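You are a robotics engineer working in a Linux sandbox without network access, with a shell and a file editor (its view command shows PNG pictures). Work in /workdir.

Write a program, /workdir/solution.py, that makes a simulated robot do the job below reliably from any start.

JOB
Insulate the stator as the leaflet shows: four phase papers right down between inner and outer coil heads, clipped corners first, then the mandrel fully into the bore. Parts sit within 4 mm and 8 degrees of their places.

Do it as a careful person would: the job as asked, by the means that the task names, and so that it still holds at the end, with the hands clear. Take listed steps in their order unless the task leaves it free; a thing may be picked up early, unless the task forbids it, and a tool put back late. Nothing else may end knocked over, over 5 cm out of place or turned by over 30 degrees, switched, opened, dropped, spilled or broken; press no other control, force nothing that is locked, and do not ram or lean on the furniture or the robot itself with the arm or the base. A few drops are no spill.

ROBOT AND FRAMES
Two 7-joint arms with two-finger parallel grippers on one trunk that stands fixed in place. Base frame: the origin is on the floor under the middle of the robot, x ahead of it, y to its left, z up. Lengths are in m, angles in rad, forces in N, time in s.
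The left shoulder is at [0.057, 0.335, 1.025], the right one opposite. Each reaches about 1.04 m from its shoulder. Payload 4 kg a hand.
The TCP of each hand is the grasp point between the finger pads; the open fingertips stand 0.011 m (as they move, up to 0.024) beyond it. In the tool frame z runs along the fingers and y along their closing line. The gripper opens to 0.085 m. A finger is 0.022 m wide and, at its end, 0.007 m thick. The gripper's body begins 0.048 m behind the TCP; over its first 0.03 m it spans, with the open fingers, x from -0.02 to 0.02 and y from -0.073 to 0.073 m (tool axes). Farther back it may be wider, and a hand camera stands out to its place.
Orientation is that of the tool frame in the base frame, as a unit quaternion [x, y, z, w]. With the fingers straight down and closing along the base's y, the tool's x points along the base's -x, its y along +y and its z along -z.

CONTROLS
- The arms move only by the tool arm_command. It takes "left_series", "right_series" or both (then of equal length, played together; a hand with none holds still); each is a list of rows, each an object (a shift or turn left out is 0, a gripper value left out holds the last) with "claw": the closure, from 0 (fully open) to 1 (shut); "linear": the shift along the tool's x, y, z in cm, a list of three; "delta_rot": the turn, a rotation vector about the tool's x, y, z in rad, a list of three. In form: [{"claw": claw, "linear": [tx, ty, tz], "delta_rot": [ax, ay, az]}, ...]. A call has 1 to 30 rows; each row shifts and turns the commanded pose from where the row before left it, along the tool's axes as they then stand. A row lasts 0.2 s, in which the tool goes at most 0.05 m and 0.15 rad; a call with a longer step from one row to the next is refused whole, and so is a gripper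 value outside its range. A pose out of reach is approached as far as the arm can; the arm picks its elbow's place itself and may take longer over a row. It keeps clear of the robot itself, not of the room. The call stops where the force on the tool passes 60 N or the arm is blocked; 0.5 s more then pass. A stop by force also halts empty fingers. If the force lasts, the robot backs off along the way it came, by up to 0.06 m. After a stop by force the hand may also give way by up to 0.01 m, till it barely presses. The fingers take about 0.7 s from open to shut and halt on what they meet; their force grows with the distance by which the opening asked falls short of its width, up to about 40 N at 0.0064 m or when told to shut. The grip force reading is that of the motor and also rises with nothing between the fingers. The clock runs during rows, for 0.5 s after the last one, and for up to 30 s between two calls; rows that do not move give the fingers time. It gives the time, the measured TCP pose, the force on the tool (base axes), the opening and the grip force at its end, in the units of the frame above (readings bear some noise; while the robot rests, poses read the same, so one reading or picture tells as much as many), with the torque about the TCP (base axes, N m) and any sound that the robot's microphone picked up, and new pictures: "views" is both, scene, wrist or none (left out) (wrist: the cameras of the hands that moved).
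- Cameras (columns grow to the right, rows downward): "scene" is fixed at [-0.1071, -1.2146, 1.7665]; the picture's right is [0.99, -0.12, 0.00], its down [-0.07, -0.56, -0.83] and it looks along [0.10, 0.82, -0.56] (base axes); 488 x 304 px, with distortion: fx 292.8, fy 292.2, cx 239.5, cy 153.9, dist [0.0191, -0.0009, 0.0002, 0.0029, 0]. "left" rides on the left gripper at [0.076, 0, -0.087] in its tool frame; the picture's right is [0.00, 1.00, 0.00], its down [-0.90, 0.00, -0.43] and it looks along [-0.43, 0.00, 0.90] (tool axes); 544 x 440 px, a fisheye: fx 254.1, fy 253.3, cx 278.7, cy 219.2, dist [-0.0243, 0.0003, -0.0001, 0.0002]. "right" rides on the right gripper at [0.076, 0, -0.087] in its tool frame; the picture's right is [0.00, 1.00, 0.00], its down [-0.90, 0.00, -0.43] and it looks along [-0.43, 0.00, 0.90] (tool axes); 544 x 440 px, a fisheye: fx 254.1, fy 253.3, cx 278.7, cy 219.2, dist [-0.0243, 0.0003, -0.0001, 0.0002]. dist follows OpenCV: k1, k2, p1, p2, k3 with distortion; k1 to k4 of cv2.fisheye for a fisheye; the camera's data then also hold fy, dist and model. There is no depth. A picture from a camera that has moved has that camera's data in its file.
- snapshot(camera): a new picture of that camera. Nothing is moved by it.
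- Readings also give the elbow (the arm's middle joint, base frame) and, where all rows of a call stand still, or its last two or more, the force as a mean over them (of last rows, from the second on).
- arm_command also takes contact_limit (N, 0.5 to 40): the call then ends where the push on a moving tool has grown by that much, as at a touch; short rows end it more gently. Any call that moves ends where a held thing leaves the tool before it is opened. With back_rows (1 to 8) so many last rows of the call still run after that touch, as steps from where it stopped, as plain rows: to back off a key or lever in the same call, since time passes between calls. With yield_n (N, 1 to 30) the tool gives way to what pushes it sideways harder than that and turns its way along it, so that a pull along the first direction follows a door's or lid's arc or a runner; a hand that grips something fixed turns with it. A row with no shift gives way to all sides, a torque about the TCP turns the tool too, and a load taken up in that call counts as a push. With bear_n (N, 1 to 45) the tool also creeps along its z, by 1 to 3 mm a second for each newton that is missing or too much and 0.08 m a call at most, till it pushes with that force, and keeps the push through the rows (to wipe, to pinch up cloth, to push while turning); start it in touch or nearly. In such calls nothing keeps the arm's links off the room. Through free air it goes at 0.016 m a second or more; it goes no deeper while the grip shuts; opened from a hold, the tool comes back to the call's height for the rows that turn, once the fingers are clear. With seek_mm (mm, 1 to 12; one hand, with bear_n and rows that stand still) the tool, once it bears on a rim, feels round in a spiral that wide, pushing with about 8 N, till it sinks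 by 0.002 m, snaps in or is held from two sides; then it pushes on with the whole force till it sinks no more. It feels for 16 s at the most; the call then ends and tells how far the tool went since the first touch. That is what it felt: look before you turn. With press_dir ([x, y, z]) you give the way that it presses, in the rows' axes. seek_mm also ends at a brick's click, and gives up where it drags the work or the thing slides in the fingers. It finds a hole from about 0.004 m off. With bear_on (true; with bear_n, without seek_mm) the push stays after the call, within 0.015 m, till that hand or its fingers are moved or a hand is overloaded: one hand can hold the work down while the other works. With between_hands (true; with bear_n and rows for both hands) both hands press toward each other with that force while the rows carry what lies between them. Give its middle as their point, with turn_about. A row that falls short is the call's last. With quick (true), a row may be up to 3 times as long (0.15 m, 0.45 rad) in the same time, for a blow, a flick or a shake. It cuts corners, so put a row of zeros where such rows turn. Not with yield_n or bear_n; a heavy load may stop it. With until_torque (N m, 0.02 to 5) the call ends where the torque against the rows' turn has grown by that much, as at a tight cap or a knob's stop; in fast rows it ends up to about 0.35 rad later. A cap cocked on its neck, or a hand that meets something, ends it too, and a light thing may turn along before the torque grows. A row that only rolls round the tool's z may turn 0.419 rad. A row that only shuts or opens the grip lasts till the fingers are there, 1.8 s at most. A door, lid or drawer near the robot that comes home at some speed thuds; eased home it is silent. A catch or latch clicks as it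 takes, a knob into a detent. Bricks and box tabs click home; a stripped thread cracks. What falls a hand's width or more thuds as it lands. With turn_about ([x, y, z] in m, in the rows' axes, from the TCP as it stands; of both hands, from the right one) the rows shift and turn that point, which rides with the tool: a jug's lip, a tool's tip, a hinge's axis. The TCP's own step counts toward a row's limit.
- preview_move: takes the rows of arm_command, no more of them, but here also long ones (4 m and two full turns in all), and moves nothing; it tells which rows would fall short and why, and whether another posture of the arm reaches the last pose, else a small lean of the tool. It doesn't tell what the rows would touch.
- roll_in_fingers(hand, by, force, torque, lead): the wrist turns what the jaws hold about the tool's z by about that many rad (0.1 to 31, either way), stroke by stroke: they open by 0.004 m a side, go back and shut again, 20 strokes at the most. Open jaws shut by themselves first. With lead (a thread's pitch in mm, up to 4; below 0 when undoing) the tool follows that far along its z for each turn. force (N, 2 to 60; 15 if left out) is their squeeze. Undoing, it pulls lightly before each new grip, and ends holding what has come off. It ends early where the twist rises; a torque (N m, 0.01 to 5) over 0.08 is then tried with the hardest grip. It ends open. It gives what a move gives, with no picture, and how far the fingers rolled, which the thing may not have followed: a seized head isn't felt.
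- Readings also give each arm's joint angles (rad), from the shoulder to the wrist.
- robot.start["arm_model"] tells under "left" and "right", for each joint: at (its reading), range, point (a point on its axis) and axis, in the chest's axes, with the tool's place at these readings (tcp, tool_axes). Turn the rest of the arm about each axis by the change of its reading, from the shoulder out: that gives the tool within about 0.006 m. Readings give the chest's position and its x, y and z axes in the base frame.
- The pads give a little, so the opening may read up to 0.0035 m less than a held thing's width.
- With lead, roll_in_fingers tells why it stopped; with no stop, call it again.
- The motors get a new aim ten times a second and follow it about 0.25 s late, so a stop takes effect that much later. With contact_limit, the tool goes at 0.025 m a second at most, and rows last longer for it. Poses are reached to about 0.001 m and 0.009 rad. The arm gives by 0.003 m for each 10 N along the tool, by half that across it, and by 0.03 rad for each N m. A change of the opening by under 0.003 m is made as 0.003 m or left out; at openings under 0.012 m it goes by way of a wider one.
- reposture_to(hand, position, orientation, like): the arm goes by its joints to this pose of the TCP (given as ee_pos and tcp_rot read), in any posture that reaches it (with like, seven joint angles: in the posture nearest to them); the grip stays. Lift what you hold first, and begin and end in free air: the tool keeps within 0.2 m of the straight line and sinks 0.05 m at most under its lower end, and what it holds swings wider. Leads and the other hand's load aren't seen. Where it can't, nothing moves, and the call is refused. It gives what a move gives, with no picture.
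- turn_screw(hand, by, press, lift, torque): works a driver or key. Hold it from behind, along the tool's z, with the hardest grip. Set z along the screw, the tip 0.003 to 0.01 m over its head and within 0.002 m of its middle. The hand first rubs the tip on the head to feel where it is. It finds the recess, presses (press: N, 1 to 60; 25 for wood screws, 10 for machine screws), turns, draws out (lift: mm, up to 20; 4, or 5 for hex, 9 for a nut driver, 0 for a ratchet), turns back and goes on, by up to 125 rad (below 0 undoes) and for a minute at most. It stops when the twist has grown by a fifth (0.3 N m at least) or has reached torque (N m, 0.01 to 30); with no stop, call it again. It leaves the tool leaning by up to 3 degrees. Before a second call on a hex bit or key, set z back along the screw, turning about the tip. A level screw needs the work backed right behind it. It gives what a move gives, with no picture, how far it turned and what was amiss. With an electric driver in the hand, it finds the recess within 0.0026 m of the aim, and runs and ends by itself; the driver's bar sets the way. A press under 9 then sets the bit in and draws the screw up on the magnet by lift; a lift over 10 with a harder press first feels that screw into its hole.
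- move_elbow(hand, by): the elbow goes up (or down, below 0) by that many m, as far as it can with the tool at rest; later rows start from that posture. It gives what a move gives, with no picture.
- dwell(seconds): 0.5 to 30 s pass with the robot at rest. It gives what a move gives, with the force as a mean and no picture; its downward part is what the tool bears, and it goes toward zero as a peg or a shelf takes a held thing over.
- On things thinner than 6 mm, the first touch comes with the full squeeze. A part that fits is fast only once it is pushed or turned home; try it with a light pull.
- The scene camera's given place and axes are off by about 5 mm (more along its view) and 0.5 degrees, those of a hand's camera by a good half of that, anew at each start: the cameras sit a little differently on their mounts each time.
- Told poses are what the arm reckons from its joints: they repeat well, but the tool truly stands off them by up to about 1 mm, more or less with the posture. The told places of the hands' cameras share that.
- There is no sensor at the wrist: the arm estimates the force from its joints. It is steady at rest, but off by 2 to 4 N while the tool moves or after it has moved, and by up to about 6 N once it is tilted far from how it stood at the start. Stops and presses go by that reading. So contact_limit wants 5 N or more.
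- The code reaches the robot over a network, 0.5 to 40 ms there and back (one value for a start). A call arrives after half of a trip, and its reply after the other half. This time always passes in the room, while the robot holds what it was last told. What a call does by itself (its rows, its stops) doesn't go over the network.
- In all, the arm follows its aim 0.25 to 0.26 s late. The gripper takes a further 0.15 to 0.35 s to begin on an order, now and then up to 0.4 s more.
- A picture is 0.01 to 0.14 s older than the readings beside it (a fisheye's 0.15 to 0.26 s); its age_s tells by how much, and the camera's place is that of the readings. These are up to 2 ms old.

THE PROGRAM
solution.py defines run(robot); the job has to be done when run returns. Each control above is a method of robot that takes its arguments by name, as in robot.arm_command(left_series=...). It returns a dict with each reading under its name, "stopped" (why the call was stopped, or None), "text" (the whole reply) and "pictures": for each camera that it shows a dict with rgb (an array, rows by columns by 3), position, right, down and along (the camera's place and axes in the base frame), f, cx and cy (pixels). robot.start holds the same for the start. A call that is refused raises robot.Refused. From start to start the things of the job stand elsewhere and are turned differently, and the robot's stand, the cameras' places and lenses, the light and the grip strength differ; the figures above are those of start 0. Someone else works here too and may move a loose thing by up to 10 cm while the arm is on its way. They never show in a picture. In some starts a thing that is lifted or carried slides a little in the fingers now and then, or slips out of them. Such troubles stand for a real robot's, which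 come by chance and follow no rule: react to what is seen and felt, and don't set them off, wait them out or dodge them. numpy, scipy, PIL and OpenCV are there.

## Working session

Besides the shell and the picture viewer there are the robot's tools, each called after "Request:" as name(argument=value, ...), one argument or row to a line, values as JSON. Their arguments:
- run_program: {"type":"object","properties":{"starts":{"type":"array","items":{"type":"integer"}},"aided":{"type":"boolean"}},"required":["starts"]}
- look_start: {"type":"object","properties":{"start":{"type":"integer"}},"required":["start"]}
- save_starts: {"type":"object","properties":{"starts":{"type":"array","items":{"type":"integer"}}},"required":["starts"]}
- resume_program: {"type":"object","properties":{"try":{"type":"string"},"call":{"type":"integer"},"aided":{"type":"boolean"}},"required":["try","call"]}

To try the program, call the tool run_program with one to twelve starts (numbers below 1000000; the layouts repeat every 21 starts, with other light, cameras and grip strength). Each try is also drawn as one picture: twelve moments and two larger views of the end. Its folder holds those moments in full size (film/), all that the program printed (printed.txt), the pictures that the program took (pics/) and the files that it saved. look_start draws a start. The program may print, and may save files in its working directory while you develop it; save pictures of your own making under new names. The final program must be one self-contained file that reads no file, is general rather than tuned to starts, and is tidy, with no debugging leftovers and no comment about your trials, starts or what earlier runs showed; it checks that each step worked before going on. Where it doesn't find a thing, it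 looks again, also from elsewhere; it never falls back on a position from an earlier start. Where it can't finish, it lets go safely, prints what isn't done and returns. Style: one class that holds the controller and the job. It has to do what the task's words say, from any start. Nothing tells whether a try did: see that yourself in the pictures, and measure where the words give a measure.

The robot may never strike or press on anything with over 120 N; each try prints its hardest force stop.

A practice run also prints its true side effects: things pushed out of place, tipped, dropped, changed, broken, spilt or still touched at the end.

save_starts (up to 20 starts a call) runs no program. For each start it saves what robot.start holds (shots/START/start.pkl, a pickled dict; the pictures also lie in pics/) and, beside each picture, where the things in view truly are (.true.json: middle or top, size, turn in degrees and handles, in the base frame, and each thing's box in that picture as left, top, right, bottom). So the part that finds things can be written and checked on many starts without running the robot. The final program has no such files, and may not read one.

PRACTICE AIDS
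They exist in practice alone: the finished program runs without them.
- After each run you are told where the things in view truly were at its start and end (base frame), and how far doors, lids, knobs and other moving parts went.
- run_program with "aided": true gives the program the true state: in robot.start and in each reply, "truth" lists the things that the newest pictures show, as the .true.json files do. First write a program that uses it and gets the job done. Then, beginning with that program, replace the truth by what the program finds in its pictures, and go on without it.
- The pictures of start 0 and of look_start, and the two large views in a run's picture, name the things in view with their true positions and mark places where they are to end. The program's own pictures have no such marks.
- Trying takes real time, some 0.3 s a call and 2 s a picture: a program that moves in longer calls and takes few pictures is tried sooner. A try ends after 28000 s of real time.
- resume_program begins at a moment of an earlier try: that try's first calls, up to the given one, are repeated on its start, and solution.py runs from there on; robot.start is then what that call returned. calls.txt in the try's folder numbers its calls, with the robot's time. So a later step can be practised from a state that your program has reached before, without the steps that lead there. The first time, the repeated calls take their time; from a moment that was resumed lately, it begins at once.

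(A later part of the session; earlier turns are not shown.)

```bash
cd /workdir && cat src/c_vision.py
```

```text
    # ---------------------------------------------------------------- pictures

    def view_of(self, hand, picture):
        """A hand camera's picture with its geometry and a mask of what the grippers leave clear."""
        told = np.eye(4)
        told[:3] = np.transpose([picture[key] for key in ("right", "down", "along", "position")])
        rgb = cv2.GaussianBlur(picture["rgb"].astype(np.float32), (0, 0), 0.7)
        view = SimpleNamespace(hand=hand, rgb=rgb, told=told, tool=self.pose(hand), drift=np.zeros(3),
                               focal=np.array([picture["f"], picture["fy"]]), dist=picture["dist"],
                               centre=np.array([picture["cx"], picture["cy"]]))
        view.eye = self.eye_of(view, self.belief, view.drift)
        pieces = [self.gripper_pieces(side) for side in HANDS if side == hand or side == self.active]
        gripper = self.draw(view, np.concatenate(pieces), (0, 0), rgb.shape[1::-1])
        rows, columns = np.indices(gripper.shape)
        inside = np.hypot(columns - view.centre[0], rows - view.centre[1]) < 1.03 * view.focal[0]
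        view.clear = (inside & (gripper == 0) & (rows < 360)).astype(np.float32)
        return view

    def look(self, hand):
        self.state = self.robot.dwell(seconds=0.5)
        return self.view_of(hand, self.robot.snapshot(camera=hand)["pictures"][hand])

    def eye_of(self, view, belief, drift):
        """The camera's pose, corrected for its mount and for the arm's error in this posture."""
        mount = belief[3:].reshape(2, 6)[HANDS.index(view.hand)]
        return self.frame(drift) @ view.told @ self.frame(mount[:3], mount[3:])

    @staticmethod
    def project(view, points):
        ray = (points - view.eye[:3, 3]) @ view.eye[:3, :3]
        off = np.hypot(ray[..., 0], ray[..., 1]) + 1e-12
        angle = np.arctan2(off, ray[..., 2])
        bent = angle * np.polyval([*view.dist[3::-1], 1], angle ** 2)
        return ray[..., :2] * (bent / off)[..., None] * view.focal + view.centre

    @staticmethod
    def sample(image, pixels):
        pixels = pixels.astype(np.float32)
        return cv2.remap(image, pixels[..., 0], pixels[..., 1], cv2.INTER_LINEAR)

    def draw(self, view, pieces, corner, size):
        """How much of each pixel in a window the convex pieces cover."""
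        canvas = np.zeros((4 * size[1], 4 * size[0]), np.uint8)
        for piece in self.project(view, pieces):
            points = np.round(((piece - corner) * 4 + 1.5) * 16).astype(np.int32)
            cv2.fillConvexPoly(canvas, cv2.convexHull(points), 255, cv2.LINE_8, 4)
        return cv2.resize(canvas, tuple(size), interpolation=cv2.INTER_AREA).astype(np.float32) / 255

    # ---------------------------------------------------------------- finding things

    def spot(self, view, mask, height, template, around, reach, yaws=(0.0,), cell=0.003, count=3):
        """Slide a flat template over a colour mask mapped onto a level; give the best scores and poses."""
        steps = np.arange(-reach, reach, cell)
        x, y = np.meshgrid(around[0] + steps, around[1] + steps, indexing="ij")
        pixels = self.project(view, np.stack([x, y, np.full_like(x, height)], -1))
        clear = self.sample(view.clear, pixels)
        seen = self.sample(mask.astype(np.float32), pixels) * clear
        near = np.arange(-int(0.12 / cell), int(0.12 / cell) + 1) * cell
        u, v = np.meshgrid(near, near, indexing="ij")

        def share(zone):
            kernel = (zone / zone.sum()).astype(np.float32)
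            part, whole = (cv2.filter2D(layer, -1, kernel, borderType=cv2.BORDER_CONSTANT) for layer in (seen, clear))
            return part / np.maximum(whole, 0.7)

        zones = (template(u * np.cos(yaw) + v * np.sin(yaw), v * np.cos(yaw) - u * np.sin(yaw)) for yaw in yaws)
        scores = np.array([share(inside) - share(outside) for inside, outside in zones])
        peaks = []
        for _ in range(count):
            turn, *at = np.unravel_index(scores.argmax(), scores.shape)
            peaks.append((scores.max(), self.upright(x[tuple(at)], y[tuple(at)], 0, yaws[turn])))
            scores[:, np.hypot(x - x[tuple(at)], y - y[tuple(at)]) < 0.24 / count] = 0
        return peaks

    def match(self, views, mix, pieces, pose, pivot, spread, scales=(4, 2, 1)):
        """Shift and turn a part about pivot until its drawn outline agrees with the pictures.

        spread tells how far it may plausibly lie off along and about the pivot's axes. The result
        holds the pose, the part's contrast to its background and the likeness (at most 1).
        """
        free = np.flatnonzero(spread)
        spread = np.array(spread, float)[free]
        steps = np.where(free < 3, 0.0005, 0.015)

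        def moved(values):
            change = np.zeros(6)
            change[free] = values
            return pivot @ self.frame(change[:3], change[3:]) @ inv(pivot) @ pose

        values = np.zeros(len(free))
        contrast = 0.0
        for scale in scales:
            windows = [self.window(view, mix, self.placed(moved(values), pieces), scale) for view in views]
            windows = [window for window in windows if window]
            if not windows:
                return SimpleNamespace(pose=pose, contrast=0.0, likeness=0.0)
            seen = np.concatenate([window.seen for window in windows])

            def drawn(at):
                return np.concatenate([window.draw(self.placed(moved(at), pieces)) for window in windows])

            for _ in range(8):
                model = drawn(values)
                contrast = seen @ model / (model @ model + 1e-6)
                slopes = [(drawn(values + step) - drawn(values - step)) / (2 * step.sum())
                          for step in np.diag(steps)]
                slopes = np.transpose([max(contrast, 10.0) * slope for slope in slopes] + [model])
                rest = seen - contrast * model
                trust = 1 / (np.mean(rest ** 2) * 12 * (1 + scale ** 2) + 1e-6)
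                prior = np.r_[spread ** -2, 1e-6]
                change = np.linalg.solve(trust * slopes.T @ slopes + np.diag(prior),
                                         trust * slopes.T @ rest - prior * np.r_[values, 0])[:-1]
                values += change
                if np.all(np.abs(change) < 0.1 * scale * steps):
                    break
        pairs = [(window.seen, window.draw(self.placed(moved(values), pieces))) for window in windows]
        likeness = np.mean([seen @ model / (norm(seen) * norm(model) + 1e-6) for seen, model in pairs])
        return SimpleNamespace(pose=moved(values), contrast=contrast, likeness=likeness)

    def window(self, view, mix, pieces, scale):
        """The band-passed pixels around a part's outline, and a way to draw the part just so."""
        pixels = self.project(view, pieces).reshape(-1, 2)
        low = np.maximum(pixels.min(0) - 7 * scale - 4, 0).astype(int)
        high = np.minimum(pixels.max(0) + 7 * scale + 4, view.clear.shape[::-1]).astype(int)
        if np.any(high - low < 8):
            return None
        box = np.s_[low[1]:high[1], low[0]:high[0]]
        clear = view.clear[box]
        cover = (self.draw(view, pieces, low, high - low) > 0.2).astype(np.uint8)
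        brush = cv2.getStructuringElement(cv2.MORPH_ELLIPSE, (6 * scale + 5,) * 2)
        used = (cv2.morphologyEx(cover, cv2.MORPH_GRADIENT, brush) > 0) & (clear > 0)
        if np.sum(cover * clear) < 15 or not used.any():
            return None
        widths = (0.7 * scale, 2.5 * scale + 1)
        weights = [cv2.GaussianBlur(clear, (0, 0), width)[used] for width in widths]

        def band(image):
            fine, coarse = (cv2.GaussianBlur(image * clear, (0, 0), width)[used] / weight
                            for width, weight in zip(widths, weights))
            return (fine - coarse).astype(float)

        def draw(at):
            return band(cv2.GaussianBlur(self.draw(view, at, low, high - low), (0, 0), 1.1))

        return SimpleNamespace(seen=band(view.rgb[box] @ np.float32(mix)), draw=draw)

    def gripper_pieces(self, hand):
        """A gripper as it stands now, as convex pieces with a margin."""
        half = self.state[hand + "_width"] / 2
        tip = FINGER_TIP + 0.002 - 7 * half ** 2
        finger = itertools.product((half - 0.002, half + 0.011), (-0.045, tip))
        link = (half + 0.01, -0.055), (half + 0.034, tip - 0.047), (0.08, -0.065), (0.02, -0.08)
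        body = itertools.product((0, 0.05), (-0.05, -0.08))
        side = np.array([[(x, y, z) for y, z in outline for x in (-0.014, 0.014)]
                         for outline in (finger, link, body)])
        return self.placed(self.pose(hand), np.r_[side, side * (1, -1, 1)])

    def paper_pieces(self, hidden=0.0):
        """A paper as convex pieces, without so much of its lower part."""
        clip = PAPER_CLIP / PAPER_RADIUS
        angles = np.r_[-PAPER_SPAN, np.linspace(clip - PAPER_SPAN, PAPER_SPAN - clip, 9), PAPER_SPAN]
        lower = np.maximum(np.r_[PAPER_CLIP, np.zeros(9), PAPER_CLIP], hidden)
        ribs = np.stack([self.polar(PAPER_RADIUS + side, angles, z)
                         for side in (-0.0004, 0.0004) for z in (lower, PAPER_HEIGHT)], 1)
        return np.concatenate([ribs[:-1], ribs[1:]], 1)

    def mandrel_pieces(self, hidden):
        """The mandrel as convex pieces, without so much of its lower part and its chamfers."""
        angles = np.linspace(0, 2 * np.pi, 48, endpoint=False)
        steps = [(radius - 0.001, max(low, hidden), top - 0.001) for radius, low, top in MANDREL_STEPS if top > hidden]
        return np.array([np.concatenate([self.polar(radius, angles, z) for z in ends]) for radius, *ends in steps])

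    @staticmethod
    def holder_pieces():
        cuts = np.linspace(-HOLDER_HALF[0], HOLDER_HALF[0], 5)
        return np.array([list(itertools.product(ends, (-HOLDER_HALF[1], 0, HOLDER_HALF[1]),
                                                (HOLDER_TOP - 0.005, HOLDER_TOP)))
                         for ends in zip(cuts, cuts[1:])])

    def spot_stator(self, view, around, reach, cell=0.003):
        """The ring of copper coil heads."""
        def ring(u, v):
            radius = np.hypot(u, v)
            return abs(radius - 0.049) < 0.008, (radius < 0.028) | (abs(radius - 0.076) < 0.006)

        red, green, _ = view.rgb.transpose(2, 0, 1)
        return self.spot(view, (red > 1.55 * green) & (red > 40), COIL_TOP - 0.003, ring, around, reach,
                         cell=cell)[0]

    def spot_holder(self, view):
        """The wooden holder or None. It is taken to face the way it did before."""
        def board(u, v):
            beyond = np.maximum(abs(u) - HOLDER_HALF[0], abs(v) - HOLDER_HALF[1])
            return beyond < -0.002, abs(beyond - 0.01) < 0.007

        red, green, blue = view.rgb.transpose(2, 0, 1)
        wood = (red > 1.1 * green) & (red < 1.7 * green) & (blue < 0.75 * red) & (red > 25)
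        facing = 0.0 if self.holder is None else self.turn_of(self.holder)[2]
        yaws = facing + np.radians(np.arange(-90, 90, 6))
        for score, rough in self.spot(view, wood, HOLDER_TOP, board, self.belief, 0.48, yaws, 0.004):
            fit = self.match([view], WOOD_MIX, self.holder_pieces(), rough, rough, (0.01, 0.01, 0, 0, 0, 0.1), (3, 1))
            if score * fit.likeness > 0.55:
                return fit.pose
        return None

    def spot_papers(self, view):
        """Note the holder, and the papers in it where the picture shows more of them than are known."""
        found = self.spot_holder(view)
        if found is not None:
            self.holder = found
            for holder in (found, found @ self.frame(turn=np.pi * UP)):
                papers = [self.match_standing(view, holder @ self.frame((x, 0, HOLDER_TOP))) for x in HOLDER_SLOTS]
                papers = [paper for paper in papers if paper is not None
                          and all(self.apart(paper @ PAPER_MIDDLE, other)[0] > 0.01 for other in self.mistaken)]
                if len(papers) > len(self.papers):
                    self.holder, self.papers = holder, papers

    def spot_mandrel(self, view):
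        """The cream mandrel standing or lying on the bench, or None."""
        def disc(u, v):
            radius = np.hypot(u, v)
            return radius < 0.042, abs(radius - 0.068) < 0.008

        red, green, blue = view.rgb.transpose(2, 0, 1)
        cream = (red > 1.04 * green) & (red < 1.33 * green) & (blue < 0.8 * red) & (red > 70)
        for score, rough in self.spot(view, cream, BENCH + 0.055, disc, self.belief, 0.45):
            lying = [self.toppled(rough[:3, 3], yaw) for yaw in np.radians(range(0, 360, 45))]
            for least, poses in ((0.55, [self.raised(rough, BENCH)]), (0.7, lying)):
                if score > least:
                    mandrel = self.match_mandrel([view], poses, rough, (0.01, 0.01, 0, 0, 0, 0.3))
                    if mandrel is not None:
                        return mandrel
        return None

    @staticmethod
    def surround(paper):
        """The height of what flanks a standing paper: nothing, the holder's ribs or the coil heads."""
        return BENCH if paper[2, 3] < BENCH + 0.005 else RIB_TOP if paper[2, 3] < RIB_TOP + 0.005 else COIL_TOP

    def match_standing(self, view, pose):
        """The paper that stands near this pose, or None."""
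        middle = self.frame((PAPER_RADIUS, 0, 0))
        fit = self.match([view], PAPER_MIX, self.paper_pieces(self.surround(pose) - pose[2, 3]), pose, pose @ middle,
                         (0.002, 0.002, 0, 0, 0, 0.03), (3, 2, 1))
        near = self.apart(pose @ middle, fit.pose @ middle)[0] < 0.008
        return fit.pose if near and fit.contrast > 20 and fit.likeness > 0.7 else None

    def match_in_gap(self, views, gap):
        """The paper that stands in this gap, right down or higher, or None. Only a view of its face proves it."""
        def fitted(views):
            return max((self.match(views, PAPER_MIX, self.paper_pieces(0.0145 - lift), self.raised(seat, lift), seat,
                                   (0.0005, 0.0007, 0, 0, 0, 0.05), (3, 1))
                        for lift in (0, 0.008, 0.016)), key=lambda fit: fit.likeness)

        seat = self.seat(gap)
        rays = [self.placed(inv(seat), view.eye[:3, 3]) - (PAPER_RADIUS, 0, PAPER_HEIGHT) for view in views]
        proofs = (fitted([view]) for view, ray in zip(views, rays) if abs(ray[0]) > 0.2 * norm(ray))
        return fitted(views).pose if any(fit.contrast > 30 and fit.likeness > 0.65 for fit in proofs) else None

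    def spot_strays(self, view, around, reach):
        """Places where a paper may lie, with scores: small bright patches that are bluer than the stator's plate."""
        def patch(u, v):
            radius = np.hypot(u, v)
            return radius < 0.013, abs(radius - 0.042) < 0.006

        red, green, blue = (view.rgb / self.grey.get(view.hand, 128)).transpose(2, 0, 1)
        paper = (blue > 1.09 * red) & (blue > green) & (blue > 0.5)
        peaks = [(score, pose[:3, 3] + (BENCH + 0.008) * UP)
                 for score, pose in self.spot(view, paper, BENCH + 0.008, patch, around, reach, count=6)]
        return [(score, place) for score, place in peaks if score > 0.3 and not self.hidden(place, view.eye[:3, 3])
                and BENCH_EDGE < self.placed(inv(self.stator), place)[0] < LEAFLET_FOOT]

    def match_stray(self, views, place):
        """The paper that lies, leans or stands near this place, or None."""
        def fitted(pose, scales):
            fit = self.match(views, PAPER_MIX, self.paper_pieces(), pose, self.frame((pose @ PAPER_MIDDLE)[:3, 3]),
                             (0.008, 0.008, 0.008, 0.25, 0.25, 0.25), scales)
            points = self.placed(fit.pose, self.paper_pieces()).reshape(-1, 3)
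            fit.sunk = np.max(self.relief(points, -0.003) - points[:, 2])
            return fit

        def merit(fit):
            return fit.likeness - 20 * max(fit.sunk - 0.001, 0)

        starts = [self.frame(place, yaw * UP) @ self.frame(turn=(0, pitch, 0)) @ inv(PAPER_MIDDLE)
                  for yaw in np.radians(np.arange(0, 360, 45)) for pitch in (np.pi / 2, 0, -np.pi / 2)]
        rough = max((fitted(pose, (4,)) for pose in starts), key=lambda fit: fit.likeness).pose
        twins = [rough @ PAPER_MIDDLE @ self.frame(turn=turn) @ inv(PAPER_MIDDLE) for turn in np.pi * np.eye(4, 3)]
        fit = max((fitted(pose, (3, 2, 1)) for pose in twins), key=merit)
        return self.raised(fit.pose, np.clip(fit.sunk, 0, 0.003)) if fit.contrast > 20 and fit.likeness > 0.65 else None

    def in_bore(self, mandrel):
        return norm(mandrel[:2, 3] - self.belief[:2]) < BORE_RADIUS and mandrel[2, 3] < COIL_TOP

    def match_mandrel(self, views, poses, pivot, spread):
        """The mandrel near one of these poses, or None. In the bore only its knob and its collar's top show."""
        fit = max((self.match(views, CREAM_MIX, self.mandrel_pieces(0.061 * self.in_bore(pose)), pose, pivot, spread)
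                   for pose in poses), key=lambda fit: fit.likeness)
        return fit.pose if fit.contrast > 12 and fit.likeness > 0.58 else None

    # ---------------------------------------------------------------- measuring the stator

    def stator_marks(self, eye):
        """Edges and lines of the stator that show from eye, in its own frame.

        Each set is (colour mix, is it a line, points, points next along it, points on its bright side).
        """
        def radius_at(points, z):
            crossing = points + (eye - points) * ((z - points[:, 2]) / (eye[2] - points[:, 2]))[:, None]
            return norm(crossing[:, :2], axis=1)

        def coil_outline(angles):
            outward = eye[0] * np.cos(angles) + eye[1] * np.sin(angles) - 0.0589
            across, up = 0.002 * (eye[2] - 0.8561), -0.008 * outward
            length = np.hypot(across, up)
            return self.polar(0.0589 + 0.002 * across / length, angles, 0.8561 + 0.008 * up / length)

        def shown(mix, line, points, along, bright, visible):
            return mix, line, points[visible], along[visible], bright[visible]

        quarters = np.arange(4)[:, None] * np.pi / 2
        a = np.radians(np.arange(0, 360, 4.0))
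        rim = self.polar(PLATE_RADIUS, a, PLATE_TOP)
        marks = [shown(GREY_MIX, False, rim, self.polar(PLATE_RADIUS, a + 0.01, PLATE_TOP),
                       self.polar(PLATE_RADIUS - 0.007, a, PLATE_TOP),
                       np.min([radius_at(rim, z) for z in (0.775, 0.81, CORE_TOP, COIL_TOP)], 0) > 0.07)]
        a = (quarters + np.radians(np.r_[-32:-13:3, 14:33:3])).ravel()
        marks.append(shown(COPPER_MIX, False, coil_outline(a), coil_outline(a + 0.01),
                           self.polar(0.0589, a, 0.8561), radius_at(coil_outline(a), 0.864) > 0.053))
        a, z = (grid.ravel() for grid in np.meshgrid(np.radians(np.arange(7.5, 360, 15)),
                                                     (0.838, 0.832, 0.826, 0.818)))
        slots = self.polar(BORE_RADIUS, a, z)
        facing = (BORE_RADIUS - eye[0] * np.cos(a) - eye[1] * np.sin(a)) / norm(eye - slots, axis=1)
        marks.append(shown(YELLOW_MIX, True, slots, slots + 0.001 * UP, self.polar(BORE_RADIUS, a + 0.02, z),
                           (radius_at(slots, COIL_TOP) < BORE_RADIUS) & (facing > 0.2)))
        for side in (1, -1):
            a, r = (grid.ravel() for grid in np.meshgrid(quarters + np.pi / 4 + side * 0.1775,
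                                                         (0.053, 0.055, 0.057)))
            marks.append((YELLOW_MIX, False, self.polar(r, a, COIL_TOP), self.polar(r + 0.001, a, COIL_TOP),
                          self.polar(r, a - side * 0.02, COIL_TOP)))
        return marks

    def trace(self, view, mix, line, points, along, bright, reach):
        """Search across each mark for its edge or line; give directions, offsets and weights."""
        at = self.project(view, points)
        tangent = self.project(view, along) - at
        tangent /= norm(tangent, axis=1)[:, None]
        normal = tangent[:, ::-1] * (-1, 1)
        normal *= np.sign(np.sum((self.project(view, bright) - at) * normal, 1))[:, None]
        reach = min(reach, 4) if line else reach
        steps = np.arange(-reach - 3, reach + 3.01, 0.5)
        image = view.rgb @ np.float32(mix)
        profile = np.mean([self.sample(image, (at + k * tangent)[:, None] + normal[:, None] * steps[:, None])
                           for k in (-1, 0, 1)], 0)
        answer = (-20 * gaussian_filter1d(profile, 3, order=2) if line
                  else 4 * gaussian_filter1d(profile, 1.6, order=1))[:, 5:-5]
        steps, each = steps[5:-5], np.arange(len(at))
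        best = (answer * np.exp(-0.5 * (steps / reach) ** 2))[:, 1:-1].argmax(1) + 1
        climb = np.sign(answer[each, best + 1] - answer[each, best - 1]).astype(int)
        best = np.clip(best + climb * (answer[each, best + climb] > answer[each, best]), 1, len(steps) - 2)
        before, peak, after = (answer[each, best + k] for k in (-1, 0, 1))
        offset = steps[best] + 0.25 * (before - after) / np.minimum(before - 2 * peak + after, -1e-6)
        found = (peak >= before) & (peak >= after) & (peak > 3)
        found &= self.sample(view.clear, at[None])[0] > 0.99
        return normal, offset * found, found * np.clip(peak / 15, 0, 1)

    def measure_stator(self, view, seen_at=None):
        """Refine the stator's pose, the camera's mount and the view's drift; tell whether it fitted."""
        def pixels(values, points):
            view.eye = self.eye_of(view, values[:15], values[15:])
            return self.project(view, self.placed(self.upright(*values[:2], 0, values[2]), points))

        prior = np.zeros((18, 18))
        prior[:15, :15], prior[15:, 15:] = self.firmness, np.eye(3) / 0.0006 ** 2
        expected = np.r_[self.belief, 0, 0, 0]
        values = expected.copy()
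        if seen_at is not None:
            values[15:17] = self.belief[:2] - seen_at[:2, 3]
        for reach in (8, 6, 4, 3, 2.5, 2.5):
            stator = self.upright(*values[:2], 0, values[2])
            view.eye = self.eye_of(view, values[:15], values[15:])
            marks = [mark for mark in self.stator_marks((inv(stator) @ view.eye)[:3, 3]) if len(mark[2])]
            traces = [self.trace(view, mix, line, *(self.placed(stator, p) for p in sets), reach)
                      for mix, line, *sets in marks]
            normal, offset, weight = (np.concatenate(part) for part in zip(*traces))
            points = np.concatenate([mark[2] for mark in marks])
            now = pixels(values, points)
            slopes = np.transpose([np.sum((pixels(values + step, points) - now) * normal, 1) / 1e-5
                                   for step in 1e-5 * np.eye(18)])
            change = np.zeros(18)
            for _ in range(8):
                trust = weight / (1 + ((offset - slopes @ change) / max(0.6, reach / 4)) ** 2)
                firmness = slopes.T @ (slopes * trust[:, None]) + prior
                change = np.linalg.solve(firmness, slopes.T @ (trust * offset) + prior @ (expected - values))
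            values += change
        agreeing = np.sum((weight > 0) & (abs(offset) < 0.8))
        fitted = agreeing > max(35, 0.5 * np.sum(weight > 0))
        if fitted:
            self.belief, view.drift = values[:15], values[15:]
            self.firmness = inv(inv(firmness)[:15, :15])
        view.eye = self.eye_of(view, self.belief, view.drift)
        return fitted

    def stator_yaw(self, views):
        """The tapes on the coil heads give the yaw within a quarter turn; the three clamps settle it."""
        angles = np.radians(np.arange(0, 360, 1.0))

        def profile(view, centre, mix, radii, z):
            points = self.placed(centre, self.polar(np.array(radii)[:, None], angles, z))
            return self.sample(view.rgb @ np.float32(mix), self.project(view, points)).mean(0)

        tapes = sum(profile(view, centre, YELLOW_MIX, (0.052, 0.054, 0.056), COIL_TOP) for view, centre in views)
        tapes = np.convolve(np.tile(tapes.reshape(4, 90).sum(0), 3), np.ones(21), "same")[90:180]
        yaw = int(tapes.argmax()) - 45
        plate = sum(profile(view, centre, GREY_MIX, (0.08, 0.085, 0.09), PLATE_TOP + 0.006) for view, centre in views)
        plate = np.convolve(np.tile(plate.reshape(3, 120).sum(0), 3), np.ones(11), "same")[120:240]
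        return np.radians(min(yaw + 90 * np.arange(-1, 3), key=lambda at: plate[(at + 180) % 120]))
```

```bash
cd /workdir && wc src/d_job.py && sed -n 1,330p src/d_job.py
```

```text
  580  3377 30374 src/d_job.py
    # ---------------------------------------------------------------- searching

    def nearer_hand(self, point):
        return min(HANDS, key=lambda hand: norm(self.shoulder[hand][:2] - point[:2]))

    def overviews(self, hand, hint=None):
        """Pictures of the bench from ever new places, beginning with the hinted one."""
        across = self.homeward(hand, self.belief) + np.pi / 2
        places = [np.r_[self.belief[:2], BENCH] + self.polar(0.22, across + turn, 0)
                  for turn in (np.pi, 0, -np.pi / 2)]
        if hint is not None:
            places = [np.r_[hint[:2, 3], BENCH]] + sorted(places, key=lambda at: norm(at[:2] - hint[:2, 3]))
        for place in places:
            yield self.look_at(hand, place, 0.33)

    def find_stator(self):
        """Find the stator, and with it first hints of where the holder and the mandrel stand."""
        def searching():
            views = [self.view_of(hand, self.robot.start["pictures"][hand]) for hand in HANDS]
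            for hand in HANDS:
                self.park(hand)
            yield views
            for x, y in ((0.62, 0.1), (0.6, -0.3), (0.55, 0.5), (0.35, -0.7), (0.35, 0.7)):
                target = np.array([x, y, BENCH])
                yield [self.look_at(self.nearer_hand(target), target, 0.42)]

        for views in searching():
            score, stator = max((self.spot_stator(view, (0.5, 0), 0.8) for view in views), key=lambda s: s[0])
            if score < 0.3:
                continue
            self.belief[:2] = stator[:2, 3]
            for view in views:
                self.spot_papers(view)
            self.mandrel = next((pose for pose in map(self.spot_mandrel, views) if pose is not None), None)
            middle = stator if self.holder is None else (stator + self.holder) / 2
            if self.survey(self.nearer_hand(middle[:3, 3])):
                self.papers = []
                return
        raise RuntimeError("the stator was not found")

    def survey(self, hand):
        """Look at the stator from three sides, which also calibrates this hand's camera."""
        sightings = []
        for turn in (-1.1, 0.0, 1.1):
            view = self.look_at(hand, np.r_[self.belief[:2], COIL_TOP], 0.21, turn)
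            score, centre = self.spot_stator(view, self.belief, 0.14, 0.002)
            if score > 0.5:
                sightings.append((view, centre))
                if not self.grey:
                    self.belief[:2] = np.mean([centre[:2, 3] for _, centre in sightings], 0)
        if sightings and not self.grey:
            self.belief[2] = self.stator_yaw(sightings)
        views = [view for view, centre in sightings if self.measure_stator(view, centre)]
        if views:
            plate = self.placed(self.stator, self.stator_marks((inv(self.stator) @ views[0].eye)[:3, 3])[0][4])
            self.grey[hand] = np.median(self.sample(views[0].rgb, self.project(views[0], plate[None]))[0], 0)
        return views

    def prepare(self, hand, width):
        """Make a hand ready to grip: its camera calibrated, the other hand away, its fingers open."""
        if hand not in self.grey:
            self.survey(hand)
        self.use(hand)
        self.open_to(hand, width)

    def both_views(self, hand):
        """Pictures of the stator from the working hand and from the watching one."""
        views = [self.look(side) for side in (hand, OTHER[hand])]
        for view in views:
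            self.measure_stator(view)
        return views

    def inspections(self):
        """Ever more pictures of the stator's top: from where both hands stand, then slanting ones."""
        views = [] if self.parked else self.both_views(self.active)
        yield views
        for turn in (0.9, -0.9, 0.0):
            aside = self.polar(0.06, self.homeward(self.active, self.belief) + turn, 0)
            views.append(self.look_at(self.active, np.r_[self.belief[:2], COIL_TOP] + aside, 0.21, turn, 0.5))
            self.measure_stator(views[-1])
            yield views

    def find_papers(self):
        """Find the papers that still stand in the holder; where none does, the places where others may lie."""
        views = []
        for view in self.overviews(self.active, self.holder):
            self.spot_papers(view)
            if len(self.papers) >= len(self.todo) - 1:
                return
            views.append(view)
        if not self.papers:
            sightings = [sighting for view in views for sighting in self.spot_strays(view, self.belief, 0.45)]
            for _, place in sorted(sightings, key=lambda sighting: -sighting[0]):
                if all(norm(place - other) > 0.04 for other in self.strays):
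                    self.strays.append(place)

    def find_stray(self):
        """Look from two sides at each place where a paper may lie; give the first paper's pose, or None."""
        while self.strays:
            hand = min(self.grey, key=lambda hand: norm(self.shoulder[hand] - self.strays[0]))
            views = [self.look_at(hand, self.strays[0], 0.19, turn, 0.5) for turn in (-1.0, 1.0)]
            sightings = [sighting for view in views for sighting in self.spot_strays(view, self.strays[0], 0.05)[:1]]
            if sightings:
                self.holder = next((pose for pose in map(self.spot_holder, views) if pose is not None), self.holder)
                score, self.strays[0] = max(sightings, key=lambda sighting: sighting[0])
                paper = self.match_stray(views, self.strays[0])
                if paper is not None:
                    return paper
                if score > 0.8:
                    self.nudge(self.lying(self.strays[0], 0))
                    return None
            self.strays.pop(0)
        return None

    def find_mandrel(self):
        for view in self.overviews(self.active, self.mandrel):
            mandrel = self.spot_mandrel(view)
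            if mandrel is not None:
                return mandrel
        raise RuntimeError("the mandrel was not found")

    # ---------------------------------------------------------------- the papers

    def paper_grip(self, side, lean, along):
        """The tool's pose in a paper's frame: a leaning pinch of its upper edge, so far along to one side."""
        before = min(FINGER_WIDTH * np.cos(lean), PINCH_DEPTH / np.tan(lean))
        after = min(PINCH_DEPTH * np.tan(lean), (PAPER_SPAN - along) * PAPER_RADIUS)
        angle = side * (along + (after - before) / 2 / PAPER_RADIUS)
        heading = angle + side * np.pi / 2
        radius = PAPER_RADIUS - (before + after) ** 2 / (16 * PAPER_RADIUS)
        corner = self.polar(radius, angle, PAPER_HEIGHT - PINCH_DEPTH) + self.polar((before - after) / 2, heading, 0)
        return self.frame(corner) @ self.fingers_down(heading, lean) @ self.frame((FINGER_WIDTH / 2, 0, -FINGER_TIP))

    def grip_choices(self):
        """Each hand with each grip, and a cost that favours a good view along the paper into the gap."""
        for hand, side, lean, along in itertools.product(HANDS, (1, -1), range(5, 51, 5), (20, 10, 0)):
            cost = ((lean - 18) / 20) ** 2 + abs(10 - along) / 12 + 2 * (hand != self.active)
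            yield cost, hand, self.paper_grip(side, np.radians(lean), np.radians(along))

    def plan_paper(self, gap):
        """Choose the hand, paper and grip for this gap so that the other gaps can be served too."""
        gaps = ([gap] + [other for other in self.todo if other in GAPS and other != gap])[:len(self.papers)]
        choices = list(self.grip_choices())
        pick = np.array([[cost + self.strain(hand, paper @ grip, 0.04)
                          + (self.crowding(paper @ grip) if self.surround(paper) < COIL_TOP else 0)
                          for cost, hand, grip in choices] for paper in self.papers])
        place = np.array([[self.strain(hand, self.seat(name) @ grip, 0.035) for _, hand, grip in choices]
                          for name in gaps])
        costs = pick[:, None] + place[None]
        best = costs.min(2)
        order = min(itertools.permutations(range(len(self.papers)), len(gaps)),
                    key=lambda papers: best[papers, range(len(gaps))].sum())
        if best[order[0], 0] >= 100:
            raise RuntimeError(f"no paper can be brought to the {gap} gap")
        _, hand, grip = choices[costs[order[0], 0].argmin()]
        return hand, order[0], grip

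    def holds_paper(self, hand):
        return self.holds(hand, 0.0004, 0.006)

    def pinch(self, hand, paper, grip):
        """Lower the open fingers over a paper, as deep as they go, and shut them; tell whether they hold it."""
        tool = paper @ grip
        lack = max(self.surround(paper) + 0.002 - self.fingertip_height(tool), 0)
        if self.settle(hand, self.raised(tool, PINCH_DEPTH + 0.003)):
            if not self.move(hand, self.raised(tool, lack), 0.004, contact_limit=7):
                self.lift(hand, 0.002)
            if self.fingertip_height(self.pose(hand)) < paper[2, 3] + PAPER_HEIGHT - 0.007:
                self.open_to(hand, 0)
                if self.holds_paper(hand):
                    self.taken_at = self.pose(hand)
                    return True
        self.let_go(hand, PINCH_WIDTH)
        return False

    def take_paper(self, gap):
        """Pinch a standing paper for this gap; give the hand and its grip, or None."""
        hand, index, grip = self.plan_paper(gap)
        expected = self.papers.pop(index)
        self.prepare(hand, PINCH_WIDTH)
        if self.fly(hand, self.raised(expected @ grip, 0.04)):
            paper = self.match_standing(self.look(hand), expected)
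            if paper is None:
                self.mistaken.append(expected @ PAPER_MIDDLE)
            elif self.pinch(hand, paper, grip):
                return hand, inv(paper) @ self.taken_at
        return None

    def rim_grips(self):
        """Ways to hold a paper by its faces: a frame on its rim (z inward, y off the face) and the tool in it."""
        inset = SCOOP_DEPTH / 2
        spots = [(end * (PAPER_SPAN - inset / PAPER_RADIUS), z, end * np.pi / 2)
                 for end in (1, -1) for z in (0.008, 0.02, 0.034)]
        spots += [(angle, z, spin) for angle in (-0.3, 0, 0.3)
                  for z, spin in ((inset, 0), (PAPER_HEIGHT - inset, np.pi))]
        for (angle, z, spin), slant, roll in itertools.product(spots, (-0.7, -0.35, 0, 0.35, 0.7), (0, np.pi)):
            face = self.upright(*self.polar(PAPER_RADIUS, angle, z), angle) @ self.frame(turn=(spin, 0, 0))
            yield (face @ self.upright(0, 0, -inset, np.pi / 2),
                   self.frame((0, 0, SCOOP_DEPTH), (0, slant, 0))
                   @ self.upright(np.sign(slant) * FINGER_WIDTH / 2, 0, -FINGER_TIP, roll))

    def release_height(self, grip):
        """How far above its seat a paper is let go so that the fingers clear the coils and the next paper."""
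        slope = -grip[2, 2] / max(norm(grip[:2, 2]), 0.01)
        return max(COIL_TOP - CORE_TOP, PAPER_HEIGHT - 0.018 * slope) + 0.002 - self.fingertip_height(grip)

    def serving_cost(self, hand, grip, gap):
        """How awkward it is to lower a paper into the gap with this grip; huge where it cannot be done."""
        if self.release_height(grip) > 0.009:
            return 100.0
        return self.strain(hand, self.seat(gap) @ grip, 0.035) + 2 * (grip[2, 0] < 0)

    def scoop_grips(self, gap):
        """Each hand with each grip on the rim, and what it costs to serve the gap with it or to grip again."""
        return [(min(self.serving_cost(hand, rim @ hold, gap), REGRIP_COST), hand, rim, hold)
                for hand in HANDS for rim, hold in self.rim_grips()]

    def scoop(self, rim, hold, tip):
        """A cost and the tool's path as a finger slides under a rim and tips the paper so far, or None."""
        upper = np.sign(rim[2, 1])
        tipping, hinge = self.frame(turn=(upper * tip, 0, 0)), self.frame(0.025 * UP)
        on_pad = self.frame((0, upper * PINCH_WIDTH / 2, 0)) @ hold
        _, across, inward = (rim @ tipping)[:3, :3].T
        forward = self.polar(upper, np.arctan2(across[1], across[0]), 0)
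        start = self.frame(-0.005 * forward) @ rim @ tipping @ on_pad
        if start[2, 2] > -0.5:
            return None
        lack = -SCOOP_PRESS - self.headroom(start)
        short = max(lack / max(-inward[2], 0.1), SCOOP_DEPTH - 0.012 / max(tip, 0.1), 0)
        # Only a finger's corner gets under a low rim of a paper that lies hollow side down.
        if short > (0.007 if upper > 0 else 0.0055 if abs(hold[0, 2]) > 0.5 else 0.0035):
            return None
        start = self.frame(-short * inward) @ start
        under = self.frame((0.005 + min(short, 0.004)) * forward) @ start
        end = rim @ hinge @ tipping @ inv(hinge) @ on_pad
        end = self.raised(end, np.clip(-0.001 - self.headroom(end), 0, 0.004))
        approach = [start @ self.frame(-back * UP) for back in np.linspace(0.025, 0, 5)]
        if any(self.headroom(tool) < -SCOOP_PRESS - 0.0005 for tool in [end, under] + approach):
            return None
        wedge = ((np.arcsin(-inward[2]) - 0.85) / 0.1) ** 2
        cost = (tip / 0.4) ** 2 + (2 + wedge) * short / SCOOP_DEPTH + abs(hold[0, 2])
        return cost, [approach[0], start, under, end]

    def repeats(self, way):
        """How often a finger has come at the fallen paper from about this direction in vain."""
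        return sum(way @ tried > 0.85 for _, tried in self.misses)

    def plan_scoop(self, paper, grips, tips):
        """The cheapest way to take up a fallen paper: its cost, the hand, the grip and the tool's path."""
        plans = [(100.0, None, None, None)]
        for (grip_cost, hand, rim, hold), tip in itertools.product(grips, tips):
            if scoop := self.scoop(paper @ rim, hold, tip):
                cost, path = scoop
                cost += grip_cost + self.strain(hand, path[1], 0.1) + 8 * self.repeats(path[1][:3, 2])
                plans.append((cost, hand, rim @ hold, path))
        return min(plans, key=lambda plan: plan[0])

    def plan_nudge(self, paper):
        """The hand, and the poses between which its shut fingers push a paper toward more room."""
        middle = (paper @ PAPER_MIDDLE)[:3, 3]
        edges = self.placed(paper, self.paper_pieces()).reshape(-1, 4, 3)
        points = np.linspace(edges[:, 0], edges[:, 1], 8).reshape(-1, 3)
        plans = []
        for angle, aside in itertools.product(np.radians(np.arange(0, 360, 20)), (0, 0.014, -0.014)):
            lane = self.upright(*middle[:2], BENCH, angle) @ self.frame((0, aside, 0))
            way = lane[:3, 0]
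            along, off, height = self.placed(inv(lane), points).T
            ahead = self.relief(middle + np.outer((0.025, 0.045, 0.065, 0.085), way), 0.02) - BENCH
            cost = 30 * np.sum(ahead > height.min() + 0.004) + 4 * way @ self.stator[:3, 0] + 200 * abs(aside)
            for hand, turn, lean, roll in itertools.product(HANDS, (-0.8, 0, 0.8), (0.1, 0.45, 0.8), (0, 1.5, -1.5)):
                tool = self.fingers_down(self.homeward(hand, middle) + turn, lean) @ self.frame(turn=roll * UP)
                first = along[abs(off) < 0.02].min(initial=0) - 0.006 - abs(way @ tool[:3, :2]) @ (0.011, 0.007)
                path = [self.frame(self.placed(lane, (first + run, 0, 0))) @ tool @ self.frame(-FINGER_TIP * UP)
                        for run in np.linspace(0, 0.048, 5)]
                rise = -min(self.headroom(at, 0) for at in path)
                if rise - 0.005 * lean < height[abs(off) < 0.007].max(initial=0) - 0.002:
                    ends = [self.raised(at, rise) for at in path[::4]]
                    strain = sum(self.strain(hand, at, 0.1) for at in ends)
                    plans.append((cost + 40 * self.repeats(way) + 3 * lean + strain, hand, *ends))
        cost, *plan = min(plans, key=lambda plan: plan[0], default=(np.inf,))
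        if cost > 200:
            raise RuntimeError("a fallen paper cannot be taken up")
        return plan

    def nudge(self, paper):
        """Push a paper that no finger can get under to another place."""
        hand, start, end = self.plan_nudge(paper)
        push = (end - start)[:3, 3]
        self.misses.append(((paper @ PAPER_MIDDLE)[:3, 3], push / norm(push)))
        self.prepare(hand, 0)
        if self.fly(hand, self.raised(start, 0.015)):
            self.move(hand, start, 0.003, contact_limit=8)
        if self.apart(self.pose(hand), start)[0] < 0.004 and self.move(hand, end, 0.004, contact_limit=8):
            self.strays[0] = self.strays[0] + 0.6 * push
        self.lift(hand, 0.04)

    def lay_down(self, hand, grip, gap):
        """Lay the held paper on the open bench, hollow side up and turned for a better grip on one of its ends."""
        grips = [choice for choice in self.scoop_grips(gap) if choice[0] < REGRIP_COST and abs(choice[2][2, 2]) < 0.5]
        places = self.placed(self.stator, [(-0.17, y, BENCH) for y in (-0.14, -0.07, 0, 0.07)])
        places = [place for place in places[self.relief(places, 0.035) == BENCH]
                  if all(norm(place - other) > 0.07 for other in self.strays)]
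        turns = np.radians(np.arange(0, 360, 20))
        plans = []
        for heading, lean, roll, place in itertools.product(turns, (0.5, 0.8), turns, places):
            tool = self.fingers_down(heading, lean) @ self.frame(turn=roll * UP)
            paper = tool @ inv(grip)
            if paper[2, 0] < -0.45:
                lowest = self.placed(paper, self.paper_pieces())[..., 2].min()
                tool = self.upright(*(place - (paper @ PAPER_MIDDLE)[:3, 3])[:2], BENCH + 0.005 - lowest) @ tool
                lack = max(0.003 - self.headroom(tool), 0)
                again = self.plan_scoop(self.lying(place, np.arctan2(paper[1, 2], paper[0, 2])), grips, [0.45])[0]
                plans.append((again + self.strain(hand, tool, 0.05) + 10 * paper[2, 0] + (lack / 0.005) ** 2,
                              place, self.raised(tool, lack)))
        if not plans:
            raise RuntimeError("there is no room to lay a paper down")
        _, place, tool = min(plans, key=lambda plan: plan[0])
        self.use(hand)
        arrived = self.fly(hand, tool, pace=0.03)
        self.open_to(hand, PINCH_WIDTH)
        self.move(hand, self.aim[hand] @ self.frame(-0.03 * UP), 0.005)
        self.strays = [place] + self.strays if arrived else []

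    def take_stray(self, gap):
        """Take up a fallen paper by its faces; give the hand and a grip that serves the gap, or None."""
        paper = self.find_stray()
        if paper is None:
            return None
        place = (paper @ PAPER_MIDDLE)[:3, 3]
        self.misses = [miss for miss in self.misses if norm(miss[0] - place) < 0.015]
```

```bash
cd /workdir && sed -n 331,800p src/d_job.py
```

```text
        _, hand, grip, path = self.plan_scoop(paper, self.scoop_grips(gap), np.linspace(0, 1, 10))
        if hand is None or len(self.misses) > 2:
            self.nudge(paper)
            return None
        before, start, under, end = path
        self.prepare(hand, PINCH_WIDTH)
        if self.fly(hand, before) and self.settle(hand, before):
            self.move(hand, start, 0.003, contact_limit=8)
        if self.apart(self.pose(hand), start)[0] < 0.01:
            for tool in (under, end):
                self.move(hand, tool, 0.002, contact_limit=12)
            self.open_to(hand, 0)
            self.taken_at = self.pose(hand)
            self.lift(hand, 0.02, 0.005)
        if not self.holds_paper(hand):
            self.let_go(hand, PINCH_WIDTH)
            self.misses.append((place, start[:3, 2]))
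            return None
        self.strays.pop(0)
        self.misses = []
        if self.serving_cost(hand, grip, gap) < REGRIP_COST:
            return hand, grip
        self.lay_down(hand, grip, gap)
        return None

    def regard_held_paper(self, hand, grip):
        """Measure the paper, which may have slid in the fingers; give the true grip and the arm's drift."""
        views = self.both_views(hand)
        tool = self.frame(views[0].drift) @ views[0].tool
        paper = tool @ inv(grip)
        x, y, z = self.placed(grip, (0, 0, 0.017))
        pivot = paper @ self.upright(0, 0, z, np.arctan2(y, x))
        fit = max((self.match(views, PAPER_MIX, self.paper_pieces(), self.raised(paper, -slide), pivot,
                              (0.0007, 0.0015, 0.004, 0.08, 0.015, 0.08), (3, 2, 1))
                   for slide in (0, 0.008, 0.016)), key=lambda fit: fit.likeness)
        return (inv(fit.pose) @ tool if fit.likeness > 0.7 else grip), views[0].drift

    def aim_paper(self, hand, grip, gap, aside):
        """Line the held paper up above its gap; give the grip as measured and the tool's pose at the seat."""
        for _ in range(3):
            grip, drift = self.regard_held_paper(hand, grip)
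            goal = self.frame(-drift) @ self.seat(gap) @ self.frame((aside, 0, 0)) @ grip
            lined_up = norm(self.pose(hand)[:2, 3] - goal[:2, 3]) < 0.002
            hover = self.within_reach(hand, self.raised(goal, HOVER))
            if self.release_height(grip) > 0.015 or not self.settle(hand, hover):
                return grip, None
            if lined_up:
                break
        return grip, goal

    def insert_paper(self, hand, grip, gap):
        """Carry the held paper to its gap, lower it in and let go; lay it down if it does not go in as it is held."""
        self.lift(hand, 0.03, 0.006)
        if self.holds_paper(hand):
            self.fly(hand, self.within_reach(hand, self.raised(self.seat(gap) @ grip, HOVER + 0.015)), pace=0.03)
        if self.holds_paper(hand):
            self.watch(OTHER[hand])
        for aside in (0, 0, 0.0015, -0.0015, 0.003, -0.003):
            if self.holds_paper(hand):
                grip, goal = self.aim_paper(hand, grip, gap, aside)
            if not self.holds_paper(hand) or goal is None:
                break
            height = max(self.release_height(grip), 0)
            self.move(hand, self.raised(goal, height), 0.002, contact_limit=6)
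            if self.pose(hand)[2, 3] - goal[2, 3] < max(0.013, height + 0.002):
                self.let_go(hand, 0.013)
                break
            self.move(hand, self.raised(goal, HOVER), 0.005)
        if self.holds_paper(hand):
            self.lay_down(hand, grip, gap)
        else:
            self.open_to(hand, PINCH_WIDTH)
            self.strays = []

    def faulty_gap(self, gaps):
        """Look until the papers of these gaps are seen right down; give a gap where that fails, or None.

        A paper that stands off its place in that gap is the next to be taken.
        """
        for views in self.inspections():
            papers = {gap: self.match_in_gap(views, gap) for gap in gaps}
            gaps = [gap for gap, paper in papers.items()
                    if paper is None or self.apart(paper @ PAPER_MIDDLE, self.seat(gap) @ PAPER_MIDDLE)[0] > 0.0028]
            if not gaps:
                return None
        self.papers = [] if papers[gaps[0]] is None else [papers[gaps[0]]]
        return gaps[0]

    def insulate(self, gap):
        for _ in range(24):
            if not self.papers and not self.strays:
                self.find_papers()
                if not self.papers and not self.strays:
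                    raise RuntimeError("no paper was found")
            standing = bool(self.papers)
            taken = self.take_paper(gap) if standing else self.take_stray(gap)
            if taken:
                self.insert_paper(*taken, gap)
            if (taken or standing) and not self.faulty_gap([gap]):
                self.todo.remove(gap)
                return
        raise RuntimeError(f"no paper could be put into the {gap} gap")

    def review_papers(self):
        """Make sure that no paper was shifted by the work on the others."""
        for _ in range(6):
            gap = self.faulty_gap(GAPS)
            if gap is None:
                return
            self.todo.insert(0, gap)
            self.insulate(gap)
        raise RuntimeError("the papers do not stay in their places")

    # ---------------------------------------------------------------- the mandrel

    def plan_mandrel(self, goal):
        """Choose the hand and the tool's poses, in the mandrel's frame, at its place and at the goal."""
        def awkwardness(hand, mandrel, grip):
            tool = mandrel @ grip
            slant = 30 * abs(tool[2, 1]) + 4 * (1 + tool[2, 2])
            crowding = 0 if self.in_bore(mandrel) else self.crowding(tool, 0, False)
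            return self.strain(hand, tool, 0.08) + 0.1 * abs(self.posture(hand, tool)[2]) + slant + crowding

        plans = []
        leans = range(0, 46, 5) if self.in_bore(goal) else range(-40, 91, 10)
        for hand, lean in itertools.product(HANDS, np.radians(leans)):
            grips = [self.frame(MANDREL_KNOB * UP) @ self.fingers_down(heading, lean)
                     for heading in np.radians(range(0, 360, 10))]
            pick, place = ([awkwardness(hand, at, grip) for grip in grips] for at in (self.mandrel, goal))
            plans.append((min(pick) + min(place), hand, grips[np.argmin(pick)], grips[np.argmin(place)]))
        cost, *plan = min(plans, key=lambda plan: plan[0])
        if cost >= 100:
            raise RuntimeError("the mandrel is out of reach")
        return plan

    @staticmethod
    def stands(mandrel):
        return mandrel[2, 2] > 0.5

    def holds_mandrel(self, hand):
        return self.holds(hand, 0.036, 0.048)

    def take_mandrel(self, goal):
        """Grip the mandrel by its knob; give the hand and the grip with which it gets to the goal, or None."""
        hand, pick, place = self.plan_mandrel(goal)
        self.prepare(hand, 0.085)
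        mandrel = self.mandrel
        if not self.fly(hand, self.raised(mandrel @ pick, 0.055)):
            return None
        if self.stands(mandrel):
            mandrel = self.match_mandrel([self.look(hand)], [mandrel], mandrel, (0.004, 0.004, 0, 0, 0, 0))
        if mandrel is not None and self.apart(mandrel, self.mandrel)[0] < 0.015:
            self.settle(hand, self.raised(mandrel @ pick, 0.04))
            if self.move(hand, mandrel @ pick, 0.005, contact_limit=10):
                self.open_to(hand, 0)
                if self.holds_mandrel(hand):
                    self.taken_at = self.pose(hand)
                    return hand, place
            self.let_go(hand, 0.085)
        return None

    def stand_mandrel_up(self):
        """Set the toppled mandrel on its foot where its knob lies."""
        goal = self.upright(*self.placed(self.mandrel, MANDREL_KNOB * UP)[:2], BENCH)
        taken = self.take_mandrel(goal)
        if taken:
            hand, grip = taken
            self.taken_at = goal @ grip
            self.put_back(hand)

    def insert_mandrel(self, hand, grip):
        """Lower the held mandrel into the bore until its collar rests, unless it is lost on the way."""
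        hover = CORE_TOP + PAPER_HEIGHT + 0.01 - MANDREL_SEAT
        self.lift(hand, 0.02, 0.007)
        if self.holds_mandrel(hand):
            self.fly(hand, self.raised(self.bore @ grip, hover), level=0.995, pace=0.025)
        for aside in ((0, 0), (0, 0), (0.002, 0), (-0.002, 0), (0, 0.002), (0, -0.002)):
            if not self.holds_mandrel(hand):
                self.open_to(hand, 0.085)
                return
            view = self.look(hand)
            held = self.match_mandrel([view], [view.tool @ inv(grip)], view.tool,
                                      (0.003, 0.0005, 0.003, 0.005, 0.015, 0))
            if held is not None:
                grip = inv(held) @ view.tool
            goal = self.frame((*aside, 0)) @ self.bore @ grip
            self.settle(hand, self.raised(goal, hover - 0.005))
            self.move(hand, self.raised(goal, -0.006), 0.004, contact_limit=14)
            if self.pose(hand)[2, 3] - goal[2, 3] < 0.007:
                self.let_go(hand, 0.06)
                return
            self.move(hand, self.raised(goal, hover), 0.01)
        raise RuntimeError("the mandrel does not go into the bore")

    @staticmethod
    def seated(mandrel):
        return mandrel is not None and mandrel[2, 3] < MANDREL_SEAT + 0.002

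    def inspect_bore(self):
        """Look until the mandrel is seen fully in the bore; give its pose there, or None."""
        for views in self.inspections():
            mandrel = self.match_mandrel(views, [self.bore], self.bore, (0.0005, 0.0005, 0.01, 0, 0, 0))
            if self.seated(mandrel):
                break
        return mandrel

    def fit_mandrel(self):
        mandrel = None
        for _ in range(9):
            self.mandrel = self.find_mandrel() if mandrel is None else mandrel
            if not self.stands(self.mandrel):
                self.stand_mandrel_up()
                continue
            taken = self.take_mandrel(self.bore)
            if taken:
                self.insert_mandrel(*taken)
            mandrel = self.inspect_bore() if taken else None
            if self.seated(mandrel):
                self.todo.remove("mandrel")
                return
        raise RuntimeError("the mandrel could not be put into the bore")

    # ---------------------------------------------------------------- the job

    def put_back(self, hand):
        """Set what the hand still holds down where it was taken."""
        if self.holds(hand, 0.0004, 0.08):
            self.fly(hand, self.raised(self.taken_at, 0.035), level=0.995, pace=0.025)
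            self.move(hand, self.taken_at, 0.003, contact_limit=7)
            self.let_go(hand, self.state[hand + "_width"] + 0.02)

    def run(self):
        try:
            self.find_stator()
            for gap in GAPS:
                self.insulate(gap)
            self.review_papers()
            self.fit_mandrel()
        except (RuntimeError, ValueError, self.robot.Refused) as trouble:
            undone = [f"the paper of the {step} gap" if step in GAPS else f"the {step}" for step in self.todo]
            print(f"Stopped: {trouble}. Not put in: {', '.join(undone)}.")
        if self.active:
            with contextlib.suppress(self.robot.Refused):
                self.use(self.active)
                self.put_back(self.active)
                self.park(self.active)


def run(robot):
    StatorJob(robot).run()
```

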